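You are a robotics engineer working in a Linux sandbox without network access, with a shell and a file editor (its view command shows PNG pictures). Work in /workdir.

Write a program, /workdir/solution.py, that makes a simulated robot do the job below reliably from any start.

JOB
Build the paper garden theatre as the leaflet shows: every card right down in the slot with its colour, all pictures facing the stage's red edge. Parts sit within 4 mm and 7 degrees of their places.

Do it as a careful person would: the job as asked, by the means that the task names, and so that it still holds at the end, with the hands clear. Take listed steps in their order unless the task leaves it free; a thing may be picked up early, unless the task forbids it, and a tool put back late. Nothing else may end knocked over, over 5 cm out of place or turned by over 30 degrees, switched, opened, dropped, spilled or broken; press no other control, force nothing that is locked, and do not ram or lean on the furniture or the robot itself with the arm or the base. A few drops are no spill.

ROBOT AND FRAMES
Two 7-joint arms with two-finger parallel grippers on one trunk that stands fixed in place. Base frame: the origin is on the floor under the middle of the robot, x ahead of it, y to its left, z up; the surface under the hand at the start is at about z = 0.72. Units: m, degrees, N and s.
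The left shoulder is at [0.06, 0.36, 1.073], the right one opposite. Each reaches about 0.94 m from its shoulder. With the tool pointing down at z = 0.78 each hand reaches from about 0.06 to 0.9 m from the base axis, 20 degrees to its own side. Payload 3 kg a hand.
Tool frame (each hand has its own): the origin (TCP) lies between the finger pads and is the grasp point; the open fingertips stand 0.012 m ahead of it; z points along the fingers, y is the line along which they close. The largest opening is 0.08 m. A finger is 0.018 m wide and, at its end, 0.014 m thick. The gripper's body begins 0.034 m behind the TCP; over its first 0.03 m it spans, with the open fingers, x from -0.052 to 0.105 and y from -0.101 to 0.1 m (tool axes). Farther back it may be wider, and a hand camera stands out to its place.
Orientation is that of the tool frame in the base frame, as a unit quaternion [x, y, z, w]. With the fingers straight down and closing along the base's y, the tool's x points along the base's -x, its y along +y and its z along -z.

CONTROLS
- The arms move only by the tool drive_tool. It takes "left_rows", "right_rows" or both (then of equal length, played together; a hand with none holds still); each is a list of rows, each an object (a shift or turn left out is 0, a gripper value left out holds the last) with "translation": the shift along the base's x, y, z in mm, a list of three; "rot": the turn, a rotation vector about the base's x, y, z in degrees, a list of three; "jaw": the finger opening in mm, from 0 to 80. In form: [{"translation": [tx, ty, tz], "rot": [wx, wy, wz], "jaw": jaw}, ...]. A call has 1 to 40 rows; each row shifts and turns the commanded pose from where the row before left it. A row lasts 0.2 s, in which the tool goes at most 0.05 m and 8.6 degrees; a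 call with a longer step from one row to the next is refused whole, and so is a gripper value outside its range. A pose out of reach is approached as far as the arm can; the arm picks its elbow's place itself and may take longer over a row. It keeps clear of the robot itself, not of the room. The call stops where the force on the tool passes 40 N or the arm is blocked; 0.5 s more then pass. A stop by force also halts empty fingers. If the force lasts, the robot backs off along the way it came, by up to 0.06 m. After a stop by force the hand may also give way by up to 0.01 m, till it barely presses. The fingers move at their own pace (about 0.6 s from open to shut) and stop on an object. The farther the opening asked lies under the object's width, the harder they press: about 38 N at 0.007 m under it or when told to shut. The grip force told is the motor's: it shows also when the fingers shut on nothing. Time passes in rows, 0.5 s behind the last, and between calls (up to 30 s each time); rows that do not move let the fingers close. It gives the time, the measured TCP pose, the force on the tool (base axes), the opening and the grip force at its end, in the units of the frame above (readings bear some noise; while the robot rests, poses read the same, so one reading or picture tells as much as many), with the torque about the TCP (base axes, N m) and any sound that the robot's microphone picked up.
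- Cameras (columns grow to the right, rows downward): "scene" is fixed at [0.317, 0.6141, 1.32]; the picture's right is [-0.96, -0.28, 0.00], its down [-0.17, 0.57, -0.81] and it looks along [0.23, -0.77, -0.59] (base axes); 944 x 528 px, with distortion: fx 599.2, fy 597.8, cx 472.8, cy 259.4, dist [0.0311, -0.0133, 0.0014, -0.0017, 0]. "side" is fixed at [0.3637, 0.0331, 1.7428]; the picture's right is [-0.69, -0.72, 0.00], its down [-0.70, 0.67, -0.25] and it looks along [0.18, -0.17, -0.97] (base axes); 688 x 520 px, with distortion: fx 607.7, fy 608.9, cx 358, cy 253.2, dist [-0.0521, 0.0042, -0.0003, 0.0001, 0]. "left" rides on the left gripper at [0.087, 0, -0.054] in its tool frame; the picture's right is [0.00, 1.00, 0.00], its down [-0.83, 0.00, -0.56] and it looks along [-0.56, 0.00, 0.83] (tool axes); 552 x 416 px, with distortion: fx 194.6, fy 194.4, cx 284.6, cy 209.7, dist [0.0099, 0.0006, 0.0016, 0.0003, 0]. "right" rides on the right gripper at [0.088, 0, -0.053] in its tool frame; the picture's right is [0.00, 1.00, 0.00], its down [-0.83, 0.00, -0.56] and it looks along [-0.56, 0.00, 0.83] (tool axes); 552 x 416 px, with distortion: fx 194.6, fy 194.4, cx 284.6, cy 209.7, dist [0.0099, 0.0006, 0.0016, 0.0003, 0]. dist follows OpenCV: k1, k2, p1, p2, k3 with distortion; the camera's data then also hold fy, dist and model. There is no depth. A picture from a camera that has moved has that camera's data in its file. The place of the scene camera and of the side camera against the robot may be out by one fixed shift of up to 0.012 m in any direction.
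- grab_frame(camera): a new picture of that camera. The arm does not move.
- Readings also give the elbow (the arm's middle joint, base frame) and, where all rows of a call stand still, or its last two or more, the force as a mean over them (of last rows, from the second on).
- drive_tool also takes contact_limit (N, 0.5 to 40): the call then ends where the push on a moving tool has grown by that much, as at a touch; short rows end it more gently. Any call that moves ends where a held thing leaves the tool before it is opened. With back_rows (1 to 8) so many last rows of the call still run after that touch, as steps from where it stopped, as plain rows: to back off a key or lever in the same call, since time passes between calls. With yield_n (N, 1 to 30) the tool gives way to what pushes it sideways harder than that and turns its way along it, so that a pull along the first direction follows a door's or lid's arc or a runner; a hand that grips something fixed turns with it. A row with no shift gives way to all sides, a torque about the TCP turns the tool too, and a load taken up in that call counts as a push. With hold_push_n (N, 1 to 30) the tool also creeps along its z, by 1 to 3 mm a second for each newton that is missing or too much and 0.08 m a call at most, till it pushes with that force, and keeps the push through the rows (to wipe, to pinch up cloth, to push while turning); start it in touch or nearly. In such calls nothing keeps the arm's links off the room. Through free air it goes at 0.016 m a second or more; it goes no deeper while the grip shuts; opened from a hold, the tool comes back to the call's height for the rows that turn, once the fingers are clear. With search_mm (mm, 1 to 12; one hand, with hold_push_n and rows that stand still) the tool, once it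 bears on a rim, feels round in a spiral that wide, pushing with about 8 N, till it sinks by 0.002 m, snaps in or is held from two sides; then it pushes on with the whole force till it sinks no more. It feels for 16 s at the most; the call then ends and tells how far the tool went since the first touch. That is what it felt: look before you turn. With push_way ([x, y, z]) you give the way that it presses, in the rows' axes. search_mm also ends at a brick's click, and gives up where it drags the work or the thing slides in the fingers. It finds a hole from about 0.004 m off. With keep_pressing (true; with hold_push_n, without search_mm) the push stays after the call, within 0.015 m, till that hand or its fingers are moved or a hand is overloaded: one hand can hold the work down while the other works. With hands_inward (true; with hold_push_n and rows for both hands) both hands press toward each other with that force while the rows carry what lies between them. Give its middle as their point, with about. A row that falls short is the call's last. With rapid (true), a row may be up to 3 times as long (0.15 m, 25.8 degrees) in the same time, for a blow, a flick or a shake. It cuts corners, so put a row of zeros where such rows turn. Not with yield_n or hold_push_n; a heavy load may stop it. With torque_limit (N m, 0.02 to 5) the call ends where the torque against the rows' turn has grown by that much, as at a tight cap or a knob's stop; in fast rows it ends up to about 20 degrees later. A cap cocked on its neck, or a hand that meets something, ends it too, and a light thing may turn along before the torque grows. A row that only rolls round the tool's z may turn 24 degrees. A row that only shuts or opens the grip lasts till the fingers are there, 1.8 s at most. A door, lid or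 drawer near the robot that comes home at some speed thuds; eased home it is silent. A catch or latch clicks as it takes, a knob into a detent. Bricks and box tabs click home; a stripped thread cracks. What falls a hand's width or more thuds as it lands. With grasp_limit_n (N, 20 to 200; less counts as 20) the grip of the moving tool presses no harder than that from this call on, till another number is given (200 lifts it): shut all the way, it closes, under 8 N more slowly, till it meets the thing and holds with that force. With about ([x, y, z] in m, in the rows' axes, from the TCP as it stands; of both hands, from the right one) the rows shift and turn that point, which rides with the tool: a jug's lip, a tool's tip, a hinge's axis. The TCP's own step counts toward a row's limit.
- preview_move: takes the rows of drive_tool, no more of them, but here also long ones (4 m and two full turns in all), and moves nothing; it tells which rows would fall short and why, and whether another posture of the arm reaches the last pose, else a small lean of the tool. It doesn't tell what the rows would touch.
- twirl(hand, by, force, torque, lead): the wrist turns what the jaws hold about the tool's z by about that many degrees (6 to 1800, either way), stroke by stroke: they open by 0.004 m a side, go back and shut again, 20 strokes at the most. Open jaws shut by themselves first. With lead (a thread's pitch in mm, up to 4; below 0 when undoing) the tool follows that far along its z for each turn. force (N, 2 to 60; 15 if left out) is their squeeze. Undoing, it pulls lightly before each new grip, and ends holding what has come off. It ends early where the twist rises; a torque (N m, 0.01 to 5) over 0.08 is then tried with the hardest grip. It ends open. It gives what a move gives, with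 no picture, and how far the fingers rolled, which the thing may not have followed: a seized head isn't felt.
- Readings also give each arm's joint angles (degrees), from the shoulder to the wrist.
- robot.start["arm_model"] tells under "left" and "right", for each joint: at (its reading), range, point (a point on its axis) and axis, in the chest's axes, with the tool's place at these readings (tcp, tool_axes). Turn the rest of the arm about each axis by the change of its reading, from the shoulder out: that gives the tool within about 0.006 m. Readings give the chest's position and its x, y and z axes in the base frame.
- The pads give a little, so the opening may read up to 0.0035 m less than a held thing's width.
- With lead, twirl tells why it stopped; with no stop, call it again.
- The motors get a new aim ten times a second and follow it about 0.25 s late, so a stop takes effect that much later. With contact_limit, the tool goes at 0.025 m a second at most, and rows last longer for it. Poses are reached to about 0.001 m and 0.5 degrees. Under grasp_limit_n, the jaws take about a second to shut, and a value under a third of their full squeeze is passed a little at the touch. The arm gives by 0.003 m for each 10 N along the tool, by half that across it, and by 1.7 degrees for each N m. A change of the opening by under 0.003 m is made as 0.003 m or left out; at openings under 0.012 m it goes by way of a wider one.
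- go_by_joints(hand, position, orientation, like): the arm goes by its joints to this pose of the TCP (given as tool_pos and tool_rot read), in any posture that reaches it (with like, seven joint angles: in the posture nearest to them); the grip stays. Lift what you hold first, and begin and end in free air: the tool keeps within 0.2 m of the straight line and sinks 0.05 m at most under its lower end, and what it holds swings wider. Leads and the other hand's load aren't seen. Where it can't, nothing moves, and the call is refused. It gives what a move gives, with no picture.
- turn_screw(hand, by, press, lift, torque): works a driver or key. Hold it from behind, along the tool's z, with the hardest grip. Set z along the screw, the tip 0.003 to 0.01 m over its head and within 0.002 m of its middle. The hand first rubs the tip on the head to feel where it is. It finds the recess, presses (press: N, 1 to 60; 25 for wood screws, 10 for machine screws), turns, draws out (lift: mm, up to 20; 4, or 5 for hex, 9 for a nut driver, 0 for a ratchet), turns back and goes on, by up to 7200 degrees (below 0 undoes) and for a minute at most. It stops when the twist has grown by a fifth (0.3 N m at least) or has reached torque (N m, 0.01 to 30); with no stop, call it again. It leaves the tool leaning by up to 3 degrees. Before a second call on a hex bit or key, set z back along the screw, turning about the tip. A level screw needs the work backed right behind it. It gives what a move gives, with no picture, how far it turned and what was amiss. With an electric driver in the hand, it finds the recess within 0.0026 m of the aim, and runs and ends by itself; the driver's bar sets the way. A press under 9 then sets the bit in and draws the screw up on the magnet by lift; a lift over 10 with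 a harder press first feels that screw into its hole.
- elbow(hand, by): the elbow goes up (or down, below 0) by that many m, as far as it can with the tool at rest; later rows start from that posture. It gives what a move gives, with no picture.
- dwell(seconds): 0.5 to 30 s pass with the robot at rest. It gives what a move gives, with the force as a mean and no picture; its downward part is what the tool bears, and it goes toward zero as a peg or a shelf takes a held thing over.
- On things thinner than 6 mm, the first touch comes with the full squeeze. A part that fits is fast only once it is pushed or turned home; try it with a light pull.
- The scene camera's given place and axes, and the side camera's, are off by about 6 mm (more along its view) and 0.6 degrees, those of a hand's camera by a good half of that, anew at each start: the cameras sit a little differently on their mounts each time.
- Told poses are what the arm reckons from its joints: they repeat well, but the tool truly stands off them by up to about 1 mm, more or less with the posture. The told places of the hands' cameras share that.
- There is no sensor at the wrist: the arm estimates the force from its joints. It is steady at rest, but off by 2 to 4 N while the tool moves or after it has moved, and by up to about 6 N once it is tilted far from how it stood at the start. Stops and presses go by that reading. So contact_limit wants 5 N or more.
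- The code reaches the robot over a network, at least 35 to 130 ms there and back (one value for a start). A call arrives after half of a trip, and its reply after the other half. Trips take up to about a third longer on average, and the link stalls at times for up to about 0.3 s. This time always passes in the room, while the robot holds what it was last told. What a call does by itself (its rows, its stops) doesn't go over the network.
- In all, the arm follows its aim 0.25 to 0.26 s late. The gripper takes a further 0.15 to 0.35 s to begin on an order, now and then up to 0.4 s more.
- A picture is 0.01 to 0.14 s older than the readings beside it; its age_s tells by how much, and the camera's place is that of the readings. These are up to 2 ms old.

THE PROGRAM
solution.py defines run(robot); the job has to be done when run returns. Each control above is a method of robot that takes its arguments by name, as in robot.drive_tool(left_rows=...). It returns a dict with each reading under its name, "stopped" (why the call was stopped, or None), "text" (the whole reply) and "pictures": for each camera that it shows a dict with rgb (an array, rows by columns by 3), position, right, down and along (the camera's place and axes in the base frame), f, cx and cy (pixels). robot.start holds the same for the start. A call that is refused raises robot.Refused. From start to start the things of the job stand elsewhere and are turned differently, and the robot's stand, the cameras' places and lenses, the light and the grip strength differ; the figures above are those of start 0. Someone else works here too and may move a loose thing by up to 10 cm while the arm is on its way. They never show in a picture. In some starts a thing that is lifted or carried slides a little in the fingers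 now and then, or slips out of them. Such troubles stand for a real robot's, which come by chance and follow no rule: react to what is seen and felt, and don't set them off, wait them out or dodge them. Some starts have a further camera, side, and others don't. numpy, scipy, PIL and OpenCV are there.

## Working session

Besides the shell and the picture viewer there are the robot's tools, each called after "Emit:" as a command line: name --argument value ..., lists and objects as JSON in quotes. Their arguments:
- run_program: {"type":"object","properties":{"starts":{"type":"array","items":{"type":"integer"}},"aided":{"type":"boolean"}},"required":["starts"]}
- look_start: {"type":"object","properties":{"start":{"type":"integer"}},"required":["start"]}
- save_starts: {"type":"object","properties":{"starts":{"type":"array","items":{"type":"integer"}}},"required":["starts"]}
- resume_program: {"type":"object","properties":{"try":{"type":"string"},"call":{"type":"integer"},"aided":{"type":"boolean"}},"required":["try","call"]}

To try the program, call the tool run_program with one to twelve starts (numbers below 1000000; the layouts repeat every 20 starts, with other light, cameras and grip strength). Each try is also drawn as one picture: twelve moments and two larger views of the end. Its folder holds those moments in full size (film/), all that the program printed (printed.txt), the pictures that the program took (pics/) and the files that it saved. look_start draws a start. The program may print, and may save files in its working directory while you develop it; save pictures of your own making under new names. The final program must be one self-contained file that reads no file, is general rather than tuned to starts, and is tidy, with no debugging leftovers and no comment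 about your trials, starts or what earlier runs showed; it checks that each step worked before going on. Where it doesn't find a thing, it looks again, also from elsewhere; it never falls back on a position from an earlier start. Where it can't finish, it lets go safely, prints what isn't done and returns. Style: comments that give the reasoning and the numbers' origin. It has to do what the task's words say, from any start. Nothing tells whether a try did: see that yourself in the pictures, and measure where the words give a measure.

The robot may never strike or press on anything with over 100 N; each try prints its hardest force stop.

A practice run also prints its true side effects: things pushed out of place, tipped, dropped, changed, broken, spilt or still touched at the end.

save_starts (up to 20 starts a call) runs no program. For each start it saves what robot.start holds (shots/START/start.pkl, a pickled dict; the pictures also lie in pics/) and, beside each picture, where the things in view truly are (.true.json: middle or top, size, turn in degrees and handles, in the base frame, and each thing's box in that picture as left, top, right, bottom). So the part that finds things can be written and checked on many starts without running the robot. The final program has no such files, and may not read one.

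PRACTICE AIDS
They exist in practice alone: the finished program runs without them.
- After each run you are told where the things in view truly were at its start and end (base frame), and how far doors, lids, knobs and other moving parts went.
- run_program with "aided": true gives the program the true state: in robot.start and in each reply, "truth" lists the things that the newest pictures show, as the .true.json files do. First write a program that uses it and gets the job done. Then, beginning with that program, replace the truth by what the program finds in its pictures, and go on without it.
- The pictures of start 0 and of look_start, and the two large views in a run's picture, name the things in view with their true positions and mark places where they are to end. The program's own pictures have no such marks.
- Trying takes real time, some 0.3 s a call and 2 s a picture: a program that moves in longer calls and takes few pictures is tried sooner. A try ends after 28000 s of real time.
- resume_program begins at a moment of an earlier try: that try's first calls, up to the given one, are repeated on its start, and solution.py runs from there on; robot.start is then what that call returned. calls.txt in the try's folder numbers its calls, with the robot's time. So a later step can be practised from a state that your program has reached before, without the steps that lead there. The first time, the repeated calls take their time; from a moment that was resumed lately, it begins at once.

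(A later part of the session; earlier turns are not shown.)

```bash
cd /workdir && cat src/c_vision.py src/d_room.py
```

```text
# ---------------------------------------------------------------------------
# Seeing: known shapes are matched to the edges and colours of pictures
# ---------------------------------------------------------------------------

ZOOM = 2     # pictures are straightened at twice their size, for sub-pixel edges
COARSE = 4   # what hides what is kept for every fourth of those pixels


class Layer:
    """Two values for each pixel, packed into small integers since many views are kept."""

    def __init__(self, values, limit, kind=np.uint8, shrink=1):
        self.zero, self.shrink = np.iinfo(kind).max // 2, shrink
        self.scale = np.float32(limit / self.zero)
        values = cv2.resize(values, None, fx=1 / shrink, fy=1 / shrink, interpolation=cv2.INTER_AREA)
        self.packed = (np.clip(values, -limit, limit) / self.scale + (self.zero + 0.5)).astype(kind)

    def unpack(self, packed):
        return (packed.astype(np.float32) - self.zero) * self.scale

    def at(self, pixels):
        return self.unpack(cv2.remap(self.packed, (pixels + 0.5) / self.shrink - 0.5, None,
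                                     cv2.INTER_LINEAR, borderMode=cv2.BORDER_REPLICATE))


class View:
    """One picture from a hand's camera."""

    def __init__(self, picture, tool):
        self.tool, self.fixed = tool, []   # fixed: the hands, as they stood in the way
        axes = np.stack([picture[k] for k in ("right", "down", "along")], 1)
        # The camera's told axes are finer than the tool's, but its told place has
        # an error that doesn't turn with the hand: hang it on the tool's place.
        self.anchor = pose(tool[:3, 3], Rotation.from_matrix(axes).as_matrix())
        self.told_mount = shift(*place(inverse(self.anchor), 1000 * np.array(picture["position"])))
        self.pose = self.anchor @ self.told_mount
        self.white = np.zeros(2, np.float32)
        f, cx, cy = (picture[k] for k in ("f", "cx", "cy"))
        self.f, self.centre = ZOOM * f, np.float32([ZOOM * cx, ZOOM * cy])
        self.size = ZOOM * np.array(picture["rgb"].shape[1::-1])
        lens = np.array([[f, 0, cx], [0, picture.get("fy", f), cy], [0, 0, 1]])
        ideal = np.array([[self.f, 0, ZOOM * cx], [0, self.f, ZOOM * cy], [0, 0, 1]])
        maps = cv2.initUndistortRectifyMap(lens, np.array(picture.get("dist", np.zeros(5)), float),
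                                           None, ideal, self.size.tolist(), cv2.CV_32FC1)
        rgb = cv2.remap(np.ascontiguousarray(picture["rgb"]), *maps, cv2.INTER_CUBIC,
                        borderMode=cv2.BORDER_REPLICATE)
        smooth = cv2.GaussianBlur(rgb.astype(np.float32), (0, 0), 1.0)
        colours = chroma(smooth)
        self.chroma = Layer(colours, 1.8, shrink=ZOOM)
        # Gradients of logarithms are the same in sun and shade; colour counts for
        # more than brightness, since shadows have little of it.
        layers = np.dstack([np.log(smooth + 12).mean(-1), 1.5 * colours])
        gx, gy = (cv2.Sobel(layers, -1, *way, scale=ZOOM / 8) for way in ((1, 0), (0, 1)))
        xx, xy, yy = (gx * gx).sum(-1), (gx * gy).sum(-1), (gy * gy).sum(-1)
        strength = np.dstack([xx - yy, 2 * xy])
        self.strength = Layer(strength, 1.5, np.uint16)
        # Edge direction as a doubled angle, of length 1 for any clear edge; 0.045
        # per pixel is about three times the cameras' grain.
        self.ways = {0: Layer(strength / (xx + yy + 0.045 ** 2)[..., None], 1.0)}
        self.depth = self.kept = None

    def edge_ways(self, blur):
        if blur not in self.ways:
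            ways = cv2.GaussianBlur(self.ways[0].unpack(self.ways[0].packed), (0, 0), blur)
            self.ways[blur] = Layer(ways * np.float32(np.hypot(1, blur / 3)), 1.8,
                                    shrink=ZOOM if blur > 1 else 1)
        return self.ways[blur]

    def without(self, things, blanks=(), doubt=0.0):
        """The same view without the edges of these things and without all of the blank ones,
        so that only what is new counts. An edge that runs there is missed by the share 'doubt'."""
        kept = cv2.resize(np.uint8(copy.copy(self).cover(blanks).depth > 9999), self.size.tolist())
        for thing in things:
            for wire in thing.shape.wires:
                points = place(inverse(self.pose) @ thing.pose, wire)
                if points[:, 2].min() > 25:
                    cv2.polylines(kept, [np.int32(points[:, :2] / points[:, 2:] * self.f + self.centre)],
                                  True, 0, 3 * ZOOM)
        view = copy.copy(self)
        view.ways = {0: Layer(self.ways[0].unpack(self.ways[0].packed) * kept[..., None], 1.0)}
        view.kept = Layer(np.maximum(np.float32(kept), doubt), 1.0, shrink=COARSE)
        return view

    def cover(self, things):
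        """Note how far each ray gets before one of these things stops it."""
        pixels = grid(*(np.arange(COARSE / 2, n, COARSE) for n in self.size[::-1]))[:, ::-1]
        rays = np.c_[(pixels - self.centre) / self.f, np.ones(len(pixels))].astype(np.float32)
        lengths = np.linalg.norm(rays, axis=1)
        depth = np.full(len(rays), 1e4, np.float32)
        for thing in things:
            shape, own = thing.shape, inverse(thing.pose) @ self.pose
            eye, middle = own[:3, 3], place(inverse(own), shape.middle)
            tangent = np.sqrt(max(middle @ middle - shape.radius ** 2, 0))
            near = np.flatnonzero((rays @ middle > tangent * lengths) | (tangent == 0))
            ways = rays[near] @ own[:3, :3].T + 1e-9
            ends = np.stack([(np.r_[corner, z] - eye) / ways
                             for corner, z in zip((shape.low, shape.high), shape.faces)])
            first, last = np.maximum(ends.min(0).max(1), 1), ends.max(0).min(1)
            near, ways, first, last = (a[first < last] for a in (near, ways, first, last))
            for share in (0.02, 0.35, 0.65, 0.98):
                at = first + share * (last - first)
                hit = shape.outside(eye + ways * at[:, None]) < 0.5
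                depth[near[hit]] = np.minimum(depth[near[hit]], at[hit])
        depth = depth.reshape(self.size[1] // COARSE, -1)
        self.depth = np.pad(cv2.erode(depth, np.ones((2, 2), np.uint8))[2:-2, 2:-2], 2)
        return self

    def project(self, points):
        """Pixels of points in the camera's frame, and which of them nothing hides."""
        pixels = (points[..., :2] * (self.f / np.maximum(points[..., 2:], 1)) + self.centre)
        pixels = np.clip(pixels, -9, 9999).astype(np.float32)
        limit = cv2.remap(self.depth, pixels / COARSE - 0.5, None, cv2.INTER_NEAREST)
        return pixels, (points[..., 2] < limit + 4) & (points[..., 2] > 25)


def likeness(seen, colour):
    """1 for the same colour, 0 for another. Strong colours fade most in glare."""
    spread = 0.17 + 0.22 * np.linalg.norm(colour, axis=-1)
    return np.exp(-((seen - colour) ** 2).sum(-1) / (2 * spread ** 2))


def rate(shape, poses, views, blur=0):
    """For each pose: how well edges agree, how well colours do, and the share that shows.

    Edges give 0 for chance and near 1 for a clean outline. Colours count against
    the grounds: the stage's green, and the wood of board, holders and table.
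    """
    points, ways, printed, walls = shape.edges["coarse" if blur else "fine"]
    points, ways, walls, spots = (np.float32(a.T) for a in (points, ways, walls, shape.spots))
    sums = np.zeros((6, len(poses)), np.float32)
    for view, start in itertools.product(views, range(0, len(poses), 2000)):
        own = np.float32(inverse(view.pose) @ poses[start:start + 2000])
        middle = own[:, :3, :3] @ np.float32(shape.middle) + own[:, :3, 3]
        inside = np.flatnonzero(np.abs(middle[:, :2]).max(1) < 1.5 * middle[:, 2])
        if not len(inside):
            continue
        own, rows = own[inside], start + inside
        front = (own[:, :3, 2] * middle[inside]).sum(1) < 0
        face = own[:, :3, 3] + own[:, :3, 2] * np.float32(np.where(front, *shape.faces[::-1]))[:, None]
        # Behind a wall that is turned to the camera, the far face's rim is the outline.
        eye = -(face[:, None] @ own[:, :3, :2])[:, 0]
        behind = (eye @ walls > (points * walls).sum(0)) * np.float32(np.where(front, -CARD, CARD))[:, None]
        at = (own[:, :3, :2] @ points + face[..., None]
              + own[:, :3, 2:3] * behind[:, None]).transpose(0, 2, 1)
        way = own[:, :3, :2] @ ways
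        pixels, shows = view.project(at)
        far = np.maximum(at[..., 2], 25)
        dx, dy = ((way[:, i] - at[..., i] / far * way[:, 2]) / far for i in (0, 1))
        length = np.sqrt(dx * dx + dy * dy) + 1e-9
        seen = view.edge_ways(blur).at(pixels)
        agree = (seen[..., 0] * (dy * dy - dx * dx) - 2 * seen[..., 1] * dx * dy) / length ** 2
        # Near and square views count most, as they show the most pixels of the shape.
        # Seen edge on, any shape is a line, and any line fits it.
        square = np.abs((own[:, :3, 2] * unit(middle[inside])).sum(1))
        weight = (np.minimum(100 * length, 0.9) ** 2 * (front[:, None] | ~printed)
                  * np.minimum(0.1 + 3 * square, 1)[:, None])
        sums[0, rows] += (agree * weight * shows).sum(1)
        sums[1, rows] += (weight * shows * (view.kept.at(pixels) if view.kept else 1)).sum(1)
        sums[2, rows] += weight.sum(1)
        pixels, shows = view.project((own[:, :3, :2] @ spots + face[..., None]).transpose(0, 2, 1))
        seen = view.chroma.at(pixels) - view.white
        wanted = np.where(front[:, None, None], shape.colours, shape.back)
        agree = likeness(seen, wanted) - np.maximum(*(likeness(seen, ground) * (1 - likeness(wanted, ground))
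                                                      for ground in chroma([WOOD, LAWN])))
        area = square / (middle[inside] ** 2).sum(1)
        sums[3, rows] += (agree * shows).mean(1) * area * 1e4
        sums[4, rows] += shows.mean(1) * area * 1e4
        sums[5, rows] += area * 1e4
    # A pose can't win by hiding most of itself, or by lying where views are poor.
    edges = sums[0] / (np.maximum(sums[1], 0.4 * sums[2]) + 0.05 * len(printed))
    colours = sums[3] / (np.maximum(sums[4], 0.4 * sums[5]) + 0.03)
    return edges, colours, sums[1] / (sums[2] + 1e-6)


def merit(shape, poses, views, blur=0):
    edges, colours, _ = rate(shape, poses, views, blur)
    return edges + 0.5 * colours


def face_vote(shape, where, views):
    """Toward 0.5 if a card's faces are as this pose has them, toward -0.5 if it is the other
    way round. A front shows 0.3 to 0.9 of the strength of its inks, a back 0.1 at most."""
    def tints(colours):
        """Against the plain back, without most of the brown that the wood throws into shade."""
        brown = unit(chroma(WOOD))
        return colours - shape.back - 0.8 * brown * dot(colours.mean(0) - shape.back, brown)

    votes, weights = 0.0, 1e-9
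    for view in views if shape.painted.any() else ():
        own = inverse(view.pose) @ where
        pixels, shows = view.project(place(own, at_level(shape.face))[None])
        share, middle = shows[0, shape.painted].mean(), place(own, shape.middle)
        area = dot(own[:3, 2], middle) / norm(middle) ** 3   # above 0 from behind
        if share:
            inks, seen = tints(shape.inks[shows[0]]), tints(view.chroma.at(pixels)[shows] - view.white)
            votes += (0.5 - np.clip((inks * seen).sum() / (inks * inks).sum() / 0.4, 0, 1)) * share * area
        weights += max(share, 0.3) * abs(area)
    return votes / weights


def jiggled(shape, poses, sixes):
    """Poses shifted and turned about the shape's middle, in its own axes."""
    return poses @ pose(shape.middle) @ step(sixes) @ pose(-shape.middle)


def upended(shape, poses):
    """The same places the other way up, where an outline often fits nearly as well."""
    return jiggled(shape, poses, np.array([0, 0, 0, 0, 0, 180]))


def climb(shape, poses, views, spread, blurs=(5, 5, 3, 3, 2, 2, 1, 0, 0), tries=80):
    """Improve several poses at once by ever smaller random steps; best first."""
    dice = np.random.default_rng(0)
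    poses = np.array(poses)
    for i, blur in enumerate(blurs):
        sixes = dice.normal(size=(len(poses), tries, 6)) * spread * 0.15 ** (i / len(blurs))
        sixes[:, 0] = 0
        tried = jiggled(shape, poses[:, None], sixes)
        merits = merit(shape, tried.reshape(-1, 4, 4), views, blur).reshape(-1, tries)
        poses, merits = tried[np.arange(len(poses)), merits.argmax(1)], merits.max(1)
    order = np.argsort(-merits)
    return poses[order], merits[order]


def best_apart(shape, poses, merits, count, apart):
    """The best poses, leaving out those that lie within 'apart' mm of a better one."""
    order = np.argsort(-merits)[:200 * count]
    marks = np.array([np.r_[shape.low, 0, 1], np.r_[shape.high, 0, 1], np.r_[shape.middle, 1]])
    spots = poses[order][:, :3] @ marks.T
    free, kept = np.ones(len(order), bool), []
    while free.any() and len(kept) < count:
        kept.append(np.argmax(free))
        free &= np.linalg.norm(spots - spots[kept[-1]], axis=1).max(1) > apart
    return poses[order[kept]]


def shortlist(shape, batches, views, blur, count, apart):
    """The best poses out of more than are good to keep at once."""
    kept, merits = [], []
    for poses in batches:
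        rated = merit(shape, poses, views, blur)
        best = np.argsort(-rated)[:10 * count]
        kept.append(poses[best])
        merits.append(rated[best])
    return best_apart(shape, np.concatenate(kept), np.concatenate(merits), count, apart)


def edge_offsets(shape, where, view, reach):
    """How many pixels beside the shape's edges the picture has them, with weights and
    with the change of these offsets for each of the six ways that the shape can move."""
    points, ways, printed, walls = shape.edges["fine"]
    own = inverse(view.pose) @ where
    eye = inverse(own)[:3, 3]
    near, far = shape.faces[::-1] if eye[2] > shape.middle[2] else shape.faces
    # The near face shows its whole rim, the far face what lies behind a wall in view.
    behind, ahead = dot(eye[:2] - points, walls) > 0, ~printed | (near > far)
    points = np.vstack([np.c_[points[pick], np.full(pick.sum(), z)]
                        for pick, z in ((ahead, near), (behind, far))])
    at, way = place(own, points), np.vstack([ways[ahead], ways[behind]]) @ own[:3, :2].T
    pixels, shows = (a[0] for a in view.project(at[None]))
    flat = at[:, :2] / np.maximum(at[:, 2:], 25)
    along = way[:, :2] - flat * way[:, 2:]
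    normal = unit(np.c_[along[:, 1], -along[:, 0]])
    steps = np.linspace(-reach, reach, 17)
    seen = view.strength.at(np.float32(pixels[:, None] + normal[:, None] * steps[:, None]))
    nx, ny = normal[:, :1], normal[:, 1:]
    energy = np.maximum(seen[..., 0] * (nx * nx - ny * ny) + 2 * seen[..., 1] * nx * ny, 0)
    pull = energy ** 1.5 * np.exp(-(1.3 * steps / reach) ** 2) + 1e-12
    weights = shows * energy.max(1) / (energy.max(1) + 0.03 ** 2)
    weights *= np.minimum(np.linalg.norm(along, axis=1), 1)
    slope = np.c_[normal, -(normal * flat).sum(1)] * view.f / np.maximum(at[:, 2:], 25) @ own[:3, :3]
    return (pull @ steps / pull.sum(1), weights,
            np.c_[slope, np.radians(np.cross(points, slope))])


def fit(shape, guess, views, sigma, reaches=(6, 5, 4, 3, 3)):
    """Least squares on the edges, held to the guess by sigma (mm and degrees, own axes).
    Returns the pose and its covariance."""
    where, prior = guess, np.diag(1 / np.square(np.array(sigma, float)))
    for reach in reaches:
        offsets, weights, slopes = (np.concatenate(a) for a in zip(
            *[edge_offsets(shape, where, view, reach) for view in views]))
        strayed, change = six_of(inverse(guess) @ where), np.zeros(6)
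        for scale in (0.4, 0.2, 0.2, 0.2):
            robust = weights / (1 + ((offsets - slopes @ change) / (scale * reach)) ** 2)
            known = slopes.T @ (slopes * robust[:, None]) + prior
            change = np.linalg.solve(known, slopes.T @ (robust * offsets) - prior @ strayed)
        where = where @ step(change)
    return where, np.linalg.inv(known)


def hand_eye(shape, stage, views):
    """The camera's place on its hand, and the stage's pose, from views of the stage.

    Half turns of the hand tell a shifted camera from a shifted stage, and leans tell
    its height. Told poses scatter by about 0.3 mm and 0.05 degrees between postures.
    """
    # The camera's error and the stage's together may come to 20 mm in a view.
    hopes, sights = stage @ shift(*grid(*[np.arange(-20, 21, 4)] * 3).T), []
    for view in views:
        near = climb(shape, shortlist(shape, [hopes], [view], 4, 6, 6), [view], np.repeat([3, 0.3], 3))[0][0]
        where, spread = fit(shape, near, [view], (8, 8, 8, 1, 1, 1))
        lever = np.eye(6)
        lever[:3, 3:] = np.radians(np.cross(np.eye(3), place(inverse(stage), view.tool[:3, 3])))
        spread += lever @ np.diag(np.repeat([0.3, 0.05], 3) ** 2) @ lever.T
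        sights.append((view.anchor, inverse(view.pose) @ where, np.linalg.cholesky(np.linalg.inv(spread)).T))
    told, level = views[0].told_mount, shift(*stage[:2, 3], STAGE_TOP) @ turn(z=six_of(stage)[5])

    def misfit(values):
        camera, back = told @ step(values[:6]), inverse(level @ step(values[6:]))
        errors = [weight @ six_of(back @ anchor @ camera @ seen) for anchor, seen, weight in sights]
        # Mounts are off by some 4 mm and 0.4 degrees; the table is level.
        return np.r_[np.ravel(errors), values / (4, 4, 4, 0.4, 0.4, 0.4, 50, 50, 3, 0.15, 0.15, 50)]

    values = least_squares(misfit, np.zeros(12), loss="soft_l1").x
    return told @ step(values[:6]), level @ step(values[6:])


# ---------------------------------------------------------------------------
# What stands where, and how much room there is
# ---------------------------------------------------------------------------

BOARD_X, BOARD_Y = (-200, 128), (-388, 400)   # the board under the kit, in the stage's frame
HOLDER = 10.0                                 # height of the holders and of the stage's cleats
CLEATS = ([(x, x + 8, y, y + 30) for x in (-103, 75) for y in (-75, 45)]   # they hold the stage
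          + [(-30, 10, y, y + 8) for y in (-88, 80)])
TALLEST = 113.0 - STAGE_HEIGHT                # a wide card on the board, over the stage's top


def gaps(movers, things, enough=25.0):
    """For each pose of the movers, their least distance from the things, up to 'enough'."""
    least = np.full(len(movers[0].pose), enough)
    for mover, thing in itertools.product(movers, things):
        middles = place(inverse(thing.pose), place(mover.pose, mover.shape.middle))
        if np.all(thing.shape.gap(middles) > mover.shape.radius + enough):
            continue
        there = inverse(thing.pose) @ mover.pose
        pairs = (mover.shape, there, thing.shape), (thing.shape, inverse(there), mover.shape)
        at_least = np.max([b.gap(place(at, a.middle)) - a.radius for a, at, b in pairs], 0)
        near = np.flatnonzero(at_least < least)
        for first, (a, at, b) in itertools.product(range(0, len(near), 300), pairs):
            some = near[first:first + 300]
            least[some] = np.minimum(least[some], b.gap(place(at[some], a.skin)).min(1))
    return least


def open_lines(eyes, points, things):
    """For each eye, which of the points no thing hides from it."""
    clear = np.ones((len(eyes), len(points)), bool)
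    for thing in things:
        shape, back = thing.shape, inverse(thing.pose)
        starts = place(back, points)
        ways = place(back, eyes)[:, None] - starts + 1e-9
        ends = np.stack([(np.r_[corner, z] - starts) / ways
                         for corner, z in zip((shape.low, shape.high), shape.faces)])
        first, last = np.maximum(ends.min(0).max(-1), 0), np.minimum(ends.max(0).min(-1), 1)
        clear &= (first >= last) | (shape.outside(starts + ways * (first + last)[..., None] / 2) > 0)
    return clear


class Relief:
    """How high things reach round a place, in cells of 2 mm."""

    def __init__(self, things, centre):
        self.corner, self.heights = centre[:2] - 400, np.zeros((400, 400), np.float32)
        outlines = [place(thing.pose, thing.shape.skin) for thing in things]
        for points in sorted(outlines, key=lambda points: points[:, 2].max()):
            cv2.fillConvexPoly(self.heights, cv2.convexHull(self.cells(points)), float(points[:, 2].max()))

    def cells(self, points):
        return np.int32((points[..., :2] - self.corner) / 2)

    def under(self, points):
        columns, rows = np.moveaxis(self.cells(points), -1, 0)
        return self.heights[rows, columns]


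class Room:
    """The stage, the parts and the furniture. The kit goes where the stage goes, since
    holders and cleats are on one loose board."""

    def __init__(self):
        self.parts = kit_parts()
        self.stage = Thing("stage", stage_shape(self.parts))
        floor, top, (x0, x1), (y0, y1) = -STAGE_HEIGHT, -STAGE_HEIGHT - BOARD, BOARD_X, BOARD_Y
        self.fittings = [Thing("cleat", Block(*span, floor, floor + HOLDER), np.eye(4)) for span in CLEATS]
        self.board = Thing("board", Block(x0, x1, y0, y1, top, floor), np.eye(4))
        self.table = Thing("table", Block(x0 - 25, x1 + 300, y0 - 300, y1 + 300, top - 40, top), np.eye(4))
        # The leaflet leans back by 35 degrees behind the board. Nothing is looked at far
        # beyond the board's ends, so the hands keep within bounds there.
        self.leaflet = Thing("leaflet", Block(0, 60, y0, y1, 0, 300), shift(x1 + 10, 0, top) @ turn(y=35))
        bounds = [Thing("bound", Block(-600, 600, y, y + 100, -100, 700), np.eye(4))
                  for y in (y0 - 400, y1 + 450)]
        self.furniture = [self.board, self.table, self.leaflet] + bounds

    def set_stage(self, where):
        """Put the stage there; the board and all on it go along."""
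        if self.stage.pose is None:
            change, moved = where, self.fittings + self.furniture
        else:
            change, moved = where @ inverse(self.stage.pose), self.fittings + [self.board] + self.parts
        for thing in moved:
            if thing.pose is not None:
                thing.pose = change @ thing.pose
        self.stage.pose = where

    def add_holder(self, part):
        """A holder is 16 mm thick and ends 6 mm beyond the card's foot; a comb has two posts."""
        half = part.shape.skin[part.shape.skin[:, 1] < HOLDER, 0].max() + 6
        spans = [(-51, -39, 0, 13), (39, 51, 0, 13)] if part.kind == "comb" else [(-half, half, 0, HOLDER)]
        self.fittings += [Thing("holder", Block(*span, -8, 8), part.pose) for span in spans]
        # The holders stand square to the stage.
        own = inverse(self.stage.pose) @ part.pose
        part.holder = Slot(pose([*own[:2, 3], -STAGE_HEIGHT], own[:3, :3].round()), HOLDER)

    def of_kind(self, *kinds):
        return [part for part in self.parts if part.kind in kinds]

    def cards(self, *but):
        """The parts whose places are known."""
        return [part for part in self.parts if part.pose is not None and part not in but]

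    def kit(self, *but):
        return [thing for thing in self.parts + self.fittings + [self.stage]
                if thing.pose is not None and thing not in but]

    def pose_of(self, slot):
        return self.stage.pose @ slot.pose

    def misplacement(self, part, slot):
        """How far a part's middle is from its place, how far above it, and its turn.
        A comb has no picture and is the same either way round."""
        there = self.pose_of(slot)
        off = place(part.pose, part.shape.middle) - place(there, part.shape.middle)
        ways = turn(y=[0, 180 if part.kind == "comb" else 0])
        return norm(off), off[2], angle_between(part.pose @ ways, there).min()

    def sits_in(self, part, slot):
        """The job allows 4 mm and 7 degrees. A wide card that is right down leans in the play
        of its slot, by up to 6 mm at its top, until the combs set it upright."""
        limits = 6 if part.kind == "wide" else 3.9, 2, 6
        return part.pose is not None and np.all(np.less(self.misplacement(part, slot), limits))

    def is_home(self, part):
        return self.sits_in(part, part.seat)

    def not_home(self):
        return [part for part in self.parts if not self.is_home(part)]

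    def ground(self):
        """All that a card may lie on, other cards aside."""
        return self.fittings + [self.stage, self.board, self.table]

    def fallen_poses(self, part, spots, dice):
        """A random pose of a fallen part over each spot, let down onto what is there."""
        count, (x, y) = len(spots), (self.pose_of(part.seat) if part.last is None else part.last)[:2, 2]
        facing = np.degrees(np.arctan2(x, -y))

        def between(low, high):
            return dice.uniform(low, high, count)

        def any_way():
            return between(0, 360)

        # Its yaw, slope and roll: lying, leaning, on an edge, or toppled over its foot. In
        # the last two cases it most likely still faces as it did.
        kinds = [(any_way(), 180 * dice.integers(2, size=count), any_way()),
                 (any_way(), between(-30, 30) + 180 * dice.integers(2, size=count), any_way()),
                 (any_way(), between(30, 150), any_way()),
                 (dice.normal(facing, 8, count), np.full(count, 90), any_way()),
                 (dice.normal(facing, 15, count), dice.normal(90, 45, count), dice.normal(0, 12, count))]
        chosen = dice.choice(5, count, p=(0.22, 0.15, 0.18, 0.2, 0.25))
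        yaw, slope, roll = np.array(kinds)[chosen, :, np.arange(count)].T
        poses = shift(*spots.T) @ turn(z=yaw) @ turn(x=slope) @ turn(z=roll) @ pose(-part.shape.middle)
        points = place(poses, at_level(np.vstack([part.shape.edges["coarse"][0], part.shape.spots[::3]])))
        # It rests on top of other cards, or on the ground and perhaps against them.
        rises = [(Relief(things, spots.mean(0)).under(points) - points[..., 2]).max(1) + CARD / 2
                 for things in (self.kit(part) + self.ground(), self.ground())]
        return shift(z=np.where(dice.random(count) < 0.6, *rises)) @ poses

    def spot_fallen(self, part, centre, views):
        """Poses near a place that explain what is new in the views, best first, with merits."""
        shape, dice, count = part.shape, np.random.default_rng(1), 10000
        poses, merits = np.zeros((0, 4, 4)), np.zeros(0)

        def remote(poses):
            """Most cards land within 50 mm, and hardly any beyond 140."""
            return 0.15 * (norm(place(poses, shape.middle)[:, :2] - centre[:2]) / 140) ** 2

        # A wrong turn at the right place still fits in part, so later draws go there.
        for draw in range(24):
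            if draw < 6 or draw % 3 == 0:
                spots = dice.normal(centre[:2], 55, (count, 2))
            else:
                leads = place(poses, shape.middle)[dice.integers(300, size=count), :2]
                spots = dice.normal(leads, shape.span / 8)
            drawn = self.fallen_poses(part, spots[norm(spots - centre[:2]) < 140], dice)
            # A figure is too small to come to rest on the tops of the wide cards.
            if part.kind == "figure":
                drawn = drawn[place(drawn, shape.middle)[:, 2] < self.stage.pose[2, 3] + 65]
            poses, merits = np.r_[poses, drawn], np.r_[merits, merit(shape, drawn, views, 5) - remote(drawn)]
            best = np.argsort(-merits)[:3000]
            poses, merits = poses[best], merits[best]
        spread, apart = np.array([4, 4, 4, 8, 8, 8]), shape.span / 12
        poses = best_apart(shape, poses, merits, 400, apart)
        poses, merits = climb(shape, poses, views, spread, (5, 4, 3), 30)
        # It may also have dropped straight into a slot.
        group = self.of_kind(part.kind)
        slots = np.array([self.pose_of(slot) for other in group for slot in (other.seat, other.holder)
                          if slot and not any(self.sits_in(tenant, slot) for tenant in group)])
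        poses = np.r_[best_apart(shape, poses, merits - remote(poses), 40, apart), upended(shape, poses[:5]),
                      best_apart(shape, slots, merit(shape, slots, views, 3), 3, apart)]
        poses, merits = climb(shape, poses, views, 0.7 * spread, (4, 3, 3, 2, 2, 1, 1, 0))
        # Only a slot lets it sink into anything.
        sunk = gaps([Thing("hope", shape, poses)], self.kit(part) + self.furniture) < -3
        sunk &= distance_between(poses[:, None], slots).min(1) > 4
        return poses, merits - remote(poses) - 0.15 * sunk
```

```bash
cd /workdir && cat src/e_grips.py src/f_hand.py
```

```text
# ---------------------------------------------------------------------------
# Ways to hold a card
# ---------------------------------------------------------------------------

# The tool's poses in the card's frame and the widths between the pads, once the card is held
# and as the fingers first touch it, and how poor each grip is.
Grips = namedtuple("Grips", "poses widths reaches spans costs")
FACES = turn(x=[0, 180])
SCOOP = 3.0   # the extra cost of a scoop: it is less sure than a grip that the card stays in
SOLE = grid([-9, 0, 9], [1, 7, 14, 20], [FINGERTIP])   # what a fingertip passes over as it closes


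def firm_grips(poses, widths, costs):
    """Grips in which the card stays as the fingers find it."""
    return Grips(poses, widths, poses, widths, costs)


def joined(*sets):
    return Grips(*map(np.concatenate, zip(*sets)))


def lever_cost(shape, poses):
    """Far from the card's middle, and most of all sideways, a grip lets it turn."""
    return norm(poses[:, :2, 3] - shape.middle[:2]) / 150 + np.abs(poses[:, 0, 3]) / 100


def face_grips(shape):
    """The pads on the two faces, the fingers coming over the edge from any side."""
    spacing = shape.span / 24
    u, v, lean = grid(spacing * np.arange(-12, 13), np.arange(1, shape.high[1], 3),
                      [0, 10, -10, 20, -20, 30, -30, 45, -45, 60, -60, 90, -90, 135, -135, 180]).T
    poses = shift(u, v) @ turn(z=lean) @ turn(x=90)
    covered = np.clip(0.5 - shape.outside(place(poses, PAD)) / 3, 0, 1).mean(1)
    poses = (poses[covered > 0.55, None] @ SIDES).reshape(-1, 4, 4)
    costs = 4 * (1 - np.repeat(covered[covered > 0.55], 2)) + lever_cost(shape, poses)
    clear = gaps(gripper(poses, CARD)[2:], [Thing("card", shape, np.eye(4))], 6.0) >= 6
    return firm_grips(poses[clear], np.full(clear.sum(), CARD), costs[clear])


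def scoop_grips(shape, where, faces):
    """Face grips on a card that is too flat for them: the fingers come steeper, one under its
    raised edge and one with its tip on the face. Lifted, it swings into the grip about that tip."""
    back = np.arange(45)
    lines = place(faces.poses, grid([-7, 0, 7], [0], FINGERTIP - back))
    inside = shape.outside(lines).reshape(-1, 3, len(back)) < 0
    depths = (inside.any(1) * back).max(1) + 0.5
    index, skew = grid(np.flatnonzero(inside[:, :, 2].all(1) & (depths < 24)), [20, 35, 50, 65]).T
    poses, depths = faces.poses[index], depths[index]
    sine, cosine = np.sin(np.radians(skew)), np.cos(np.radians(skew))
    spans, upper = depths * sine + CARD * cosine, np.sign((where @ poses)[:, 2, 1])
    reaches = (poses @ shift(0, upper * CARD / 2, FINGERTIP) @ turn(x=upper * skew)
               @ shift(0, -upper * spans / 2, -FINGERTIP))
    # The card's edge has to be well up the lower pad, or it slips off.
    hold = depths * cosine - CARD * sine
    costs = faces.costs[index] + SCOOP + skew / 15 + np.maximum(12 - hold, 0) / 4
    good = np.flatnonzero((hold > 5) & ((where @ reaches)[:, 2, 2] < -0.6))
    card = [Thing("card", shape, np.eye(4))]
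    good = good[gaps(gripper(reaches[good], opening(spans[good])), card, 2.0) >= 2]
    return Grips(poses[good], faces.widths[index[good]], reaches[good], spans[good], costs[good])


def facing_edges(points, spacing):
    """Where level fingers can close on these points of a card's upper face: the yaw, the two
    touches, how far these are beside the fingers' middle, and how long."""
    for yaw in range(0, 180, 10):
        along, across, _ = place(turn(z=-yaw), points).T
        for track in np.arange(along.min() - 4, along.max() + 4, spacing):
            under = np.flatnonzero(np.abs(along - track) < FINGER.faces[1])
            under = under[np.argsort(across[under])]
            for piece in np.split(under, 1 + np.flatnonzero(np.diff(across[under]) > 3)):
                touches = [piece[np.abs(across[piece] - across[end]) < 0.5] for end in piece[[0, -1]]]
                start, end = max(along[t].min() for t in touches), min(along[t].max() for t in touches)
                middle = (start + end) / 2
                # The two touches must face each other, well inside the fingers' width.
                if end - start > 1 and abs(middle - track) < 5:
                    first, last = (points[t[np.abs(along[t] - middle).argmin()]] for t in touches)
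                    yield np.r_[yaw, first, last, middle - track, end - start]


def edge_grips(shape, where, ground):
    """The fingertips on two facing edges of a card that lies or leans. They close level and
    up to 8 mm deep, so that they keep the card if it slips off what it leans on."""
    rim = np.vstack([along_edge(ring, 0.4)[0] for ring in shape.rings])
    face = np.vstack([rim, shape.inner_points(1.0, 0.0)])
    points = place(where, at_level(face, np.sign(where[2, 2]) * CARD / 2))
    # A card may be measured a few mm low, but it can't be in the ground.
    sunk = ground.under(points) + CARD * abs(where[2, 2]) - points[:, 2]
    points[:, 2] += sunk[sunk < 4].max(initial=0)
    pairs = np.array(list(facing_edges(points, shape.span / 24))).reshape(-1, 9)
    # The hand may lean either way, to keep clear of things.
    index, pitch = grid(np.arange(len(pairs)), np.arange(-60, 61, 20)).T
    yaw, first, last, aside, length = (np.squeeze(a) for a in np.hsplit(pairs[index], [1, 4, 7, 8]))
    widths, rise = norm((last - first)[:, :2]), np.abs(last - first)[:, 2]
    # Under the touches goes the fingers' end or, if they lean, its lowest corner.
    lowest = np.where(pitch == 0, -aside, np.sign(pitch) * FINGER.faces[1])
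    tools = (pose((first + last) / 2) @ shift(z=-rise / 2 - 8) @ turn(z=yaw) @ turn(y=180 - pitch)
             @ shift(-lowest, 0, -FINGERTIP))
    soles = np.hstack([place(tools @ side @ shift(y=widths / 2), SOLE) for side in SIDES])
    depth = 8 - np.maximum((ground.under(soles) - soles[..., 2]).max(1), 0)
    poses = inverse(where) @ shift(z=8 - depth) @ tools
    costs = (1.5 * np.maximum(1 - length / 10, 0) + np.abs(aside) / 10 + np.abs(pitch) / 40
             + (widths / 40) ** 2 + rise / 12 + np.maximum(3 - depth, 0) + lever_cost(shape, poses))
    # Rubber holds an edge that is up to 30 degrees off square; the pads are 16 mm long.
    good = np.flatnonzero((6 < widths) & (widths < 66) & (rise < np.minimum(0.58 * widths, 16))
                          & (depth > 1.5) & ((pitch == 0) | (np.abs(aside) < 2)))
    poses = (poses[good, None] @ SIDES).reshape(-1, 4, 4)
    widths, costs = widths[good].repeat(2), costs[good].repeat(2)
    card = [Thing("card", shape, np.eye(4))]
    clear = ((gaps(gripper(poses, opening(widths)), card, 3.0) >= 3)
             & (gaps(gripper(poses, widths + 4)[:2], card) > 0))
    return firm_grips(poses[clear], widths[clear], costs[clear])


def opening(width, tip=0.0, height=0.0):
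    """The opening on the way in and out: 6 mm of air on either side, and room for the
    top of a card that the fingers are to tip."""
    return width + 12 + 2 * height * np.sin(np.radians(np.abs(tip)))


def tipped(degrees):
    """A card tipped forward or back in the play of its slot."""
    return shift(y=3) @ turn(x=degrees) @ shift(y=-3)


# ---------------------------------------------------------------------------
# The arms
# ---------------------------------------------------------------------------

UP = np.array([0.0, 0.0, 1.0])
DOWN = turn(y=180)   # fingers straight down, camera toward the robot


class Trouble(Exception):
    """A step didn't work. The job looks again and goes on from what it sees."""


class NoWay(Trouble):
    """A hand can't get to where it is wanted, and stands safely short of it."""


class NoGrip(NoWay):
    """There is no grip that gets a part from where it is into its slot."""


def pointing(yaw, pitch=0.0):
    """Fingers down; a pitch above 0 leans them away from the camera's side."""
    return turn(z=yaw) @ turn(y=-np.asarray(pitch)) @ DOWN


def glides(start, goal):
    """Closely spaced poses from start to goal, for each way that the hand can spin."""
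    leans, yaws = [], []
    for tool in (start, goal):
        leans.append(unit(np.cross(tool[:3, 2], UP)) * arccos(-tool[2, 2]))
        yaws.append(six_of(turn(*-leans[-1]) @ tool @ DOWN)[5])
    short = wrapped(yaws[1] - yaws[0])
    for spin in (short, short - np.copysign(360, short)):
        count = max(distance_between(start, goal) / 6, abs(spin) / 3, norm(leans[1] - leans[0]) / 3)
        share = np.linspace(0, 1, 2 + int(count))
        yield (pose(start[:3, 3] + np.outer(share, goal[:3, 3] - start[:3, 3]))
               @ turn(*(leans[0] + np.outer(share, leans[1] - leans[0])).T)
               @ pointing(yaws[0] + share * spin))


class Hand:
    """One arm with its gripper and camera."""

    def __init__(self, robot, name):
        self.robot, self.name, self.side = robot, name, 1 if name == "left" else -1
        self.model = robot.start["arm_model"][name]
        self.chest = pose(1000 * np.array(robot.start["chest position"]),
                          np.transpose(robot.start["chest axes"]))
        self.shoulder = place(self.chest, 1000 * np.array(self.model["point"][0]))
        self.other = None
        self.failures = []                          # poses at which a step went wrong
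        self.part = self.grip = self.width = None   # what it holds, and the tool's pose on it
        self.read(robot.start)
        view = View(robot.start["pictures"][name], self.tool)
        self.mount = view.told_mount
        self.eye = inverse(self.tool) @ view.pose   # the camera in the tool's frame
        self.white = np.zeros(2, np.float32)
        # Beside its own shoulder and high up, it is out of the other arm's way.
        self.rest = shift(420, 450 * self.side, 1070) @ DOWN

    def read(self, reply):
        self.tool = pose(1000 * np.array(reply[self.name + "_tool_pos"]),
                         Rotation.from_quat(reply[self.name + "_tool_rot"]).as_matrix())
        self.jaw = 1000 * reply[self.name + "_grip_width"]
        self.force = np.array(reply[self.name + "_wrist_force"])
        self.elbow = 1000 * np.array(reply[self.name + "_elbow"])
        self.joints = np.array(reply[self.name + "_joint angles"])
        if self.part:
            self.part.pose = self.tool @ inverse(self.grip)

    def solids(self):
        return gripper(self.tool, self.jaw)

    def usage(self, tools):
        """How near these poses are to the arm's limits with the elbow straight up: 0 while
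        it is easy, and 1 a little short of a limit.

        From the arm's model: upper arm 326.6 mm, forearm 392.8 mm with its axis 12.1
        degrees off that line, then 88 mm aside and 207 mm along the tool to the TCP.
        """
        z = tools[..., :3, 2]
        flange = tools[..., :3, 3] - 207 * z - self.shoulder
        forearm, level = unit(flange), unit(np.cross(UP, flange))
        for _ in range(3):
            # The wrist's hinge is square to the tool; the elbow swings to keep it near level.
            hinge = unit(np.cross(forearm, z) + 0.6 * (level - z * dot(level, z)[..., None]))
            outward = np.cross(z, hinge)
            wrist = flange - 88 * outward
            stretch, way = norm(wrist), unit(wrist)
            corner = arccos((392.8 ** 2 + stretch ** 2 - 326.6 ** 2) / (2 * 392.8 * stretch))
            droop = np.radians(12.1 + corner)
            forearm = way * np.cos(droop)[..., None] - unit(np.cross(way, level)) * np.sin(droop)[..., None]
        # The wrist bends back to -33 degrees; the last joint turns 164 degrees either way.
        bend = np.degrees(np.arctan2(dot(forearm, outward), dot(forearm, z)))
        twist = np.degrees(np.arctan2(dot(tools[..., :3, 1], outward), -dot(tools[..., :3, 0], outward)))
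        twist = np.abs(wrapped(twist - 45 * self.side))
        return np.stack([(10 - bend) / 25, (stretch - 670) / 43, (340 - stretch) / 60,
                         (twist - 110) / 44, (340 - tools[..., 0, 3]) / 50], -1).clip(0)

    def strain(self, tools):
        """How awkward these poses are; infinite out of reach. A straight wrist counts
        most, since it may flip over."""
        used, across = self.usage(tools), np.maximum(-self.side * tools[..., 1, 3] - 50, 0)
        costs = used ** 2 @ (2, 1, 1, 1, 1) + arccos(-tools[..., 2, 2]) / 40 + across / 150
        return np.where(used.max(-1) > 1, np.inf, costs)

    def is_wound_up(self):
        """Whether a joint is at its end, or the wrist has flipped over."""
        low, high = np.transpose(self.model["range"])
        return (min((self.joints - low).min(), (high - self.joints).min()) < 3
                or abs(self.joints[4]) > 110 and self.joints[5] < 15)

    def unwinding(self):
        """The tool's way as the joints go back to an easy posture, high up. The wrist is
        bent well before it turns back, so that the robot has to follow that turn."""
        joints, easy = self.joints.copy(), np.array([10 * self.side, -25, 0, 145, 0, 55, 0])
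        if abs(joints[0]) > 90:   # the same arm, with the shoulder's joints half a turn round
            joints[:3] = wrapped(joints[:3] * (1, -1, 1) + (180, 0, 180))
        bent = np.where([1, 1, 1, 1, 0, 1, 0], easy, joints)
        changes = np.r_[np.linspace(joints, bent, 60), np.linspace(bent, easy, 60)] - self.model["at"]
        path = self.chest
        for point, axis, change in zip(1000 * np.array(self.model["point"]), self.model["axis"], changes.T):
            path = path @ pose(point) @ turn(*np.outer(axis, change)) @ pose(-point)
        return path @ pose(1000 * np.array(self.model["tcp"]), np.transpose(self.model["tool_axes"]))

    def forearm(self, tools):
        """Points along the forearm, from the wrist toward a raised elbow."""
        wrist = place(tools, (0, 0, -207))[..., None, :]
        elbow = self.shoulder + 0.3 * (wrist - self.shoulder) + 270 * UP
        return wrist + np.array([[0], [0.3], [0.6]]) * (elbow - wrist)

    def arm_gap(self, tools):
        """By how much the forearms stay over 220 mm apart; nearer, the robot holds back."""
        apart = norm(self.forearm(tools)[..., None, :] - self.other.forearm(self.other.tool))
        return apart.min((-1, -2)) - 220

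    def order(self, control, **arguments):
        """Call a control and take in its readings; tells why it was stopped, if it was."""
        try:
            reply = control(**arguments)
        except self.robot.Refused as refusal:
            raise Trouble(f"a move was refused: {refusal}")
        self.read(reply)
        self.other.read(reply)
        for hand in (self, self.other):
            if hand.part and (hand.jaw < 0.4 * hand.width or "left the tool" in (reply["stopped"] or "")):
                part, hand.part = hand.part, None
                part.last = part.slipped = part.pose
                part.pose = None
                raise Trouble(f"the {part.name} slipped out of the {hand.name} hand")
        return reply["stopped"]

    def drive(self, rows, **options):
        return self.order(self.robot.drive_tool, **{self.name + "_rows": rows}, **options)

    def tuck_elbow(self):
        """Turns of the hand swing the elbow aside, where it could meet a wall. Raising
        it would flip a wrist that is nearly straight, so then it gets more leeway."""
        aside = unit(np.cross(UP, place(self.tool, (0, 0, -207)) - self.shoulder))
        if abs(dot(self.elbow - self.shoulder, aside)) > (210 if self.usage(self.tool)[0] else 130):
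            self.order(self.robot.elbow, hand=self.name, by=0.25)

    def follow(self, path, pace=40.0, jaw=None, still=0, **options):
        """Go along poses at some mm and at most 6 degrees a row; tells why it stopped short."""
        count = max(distance_between(path[1:], path[:-1]).sum() / pace,
                    angle_between(path[1:], path[:-1]).sum() / 6)
        marks = np.linspace(0, len(path) - 1, 2 + int(count))
        index = np.minimum(marks.astype(int), len(path) - 2)
        poses = path[index] @ step(six_of(inverse(path[index]) @ path[index + 1]) * (marks - index)[:, None])
        rows = [{"translation": (b - a)[:3, 3].tolist(), "rot": six_of(b @ inverse(a))[3:].tolist()}
                for a, b in zip(poses, poses[1:])] + [{}] * still
        if jaw is not None:
            rows[0]["jaw"] = jaw
        for first in range(0, len(rows), 40):
            stopped = self.drive(rows[first:first + 40], **options)
            if stopped:
                return stopped
        return None

    def move(self, goal, **options):
        """Go straight to a pose near by."""
        return self.follow(next(glides(self.tool, goal)), **options)

    def feel(self, goal, limit=6.5, pace=2.0):
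        """Creep to a pose; tells whether something was touched before it."""
        return bool(self.move(goal, pace=pace, contact_limit=limit))

    def set_jaw(self, jaw, **options):
        # The jolt of the first touch may halt the fingers; they go on when told again.
        for _ in range(3):
            if not self.drive([{"jaw": jaw}], **options):
                return

    def shut(self, width):
        """Close on a card, the last bit from near by so as not to jolt it. Edge to edge it
        gets the lightest grip that there is."""
        self.set_jaw(width + 2.5, grasp_limit_n=200)
        self.set_jaw(0, grasp_limit_n=20 if width > CARD else 200)

    def view(self):
        view = View(self.robot.grab_frame(camera=self.name)["pictures"][self.name], self.tool)
        view.pose, view.white = view.anchor @ self.mount, self.white
        view.fixed = self.solids()[:-1] + self.other.solids()
        return view
```

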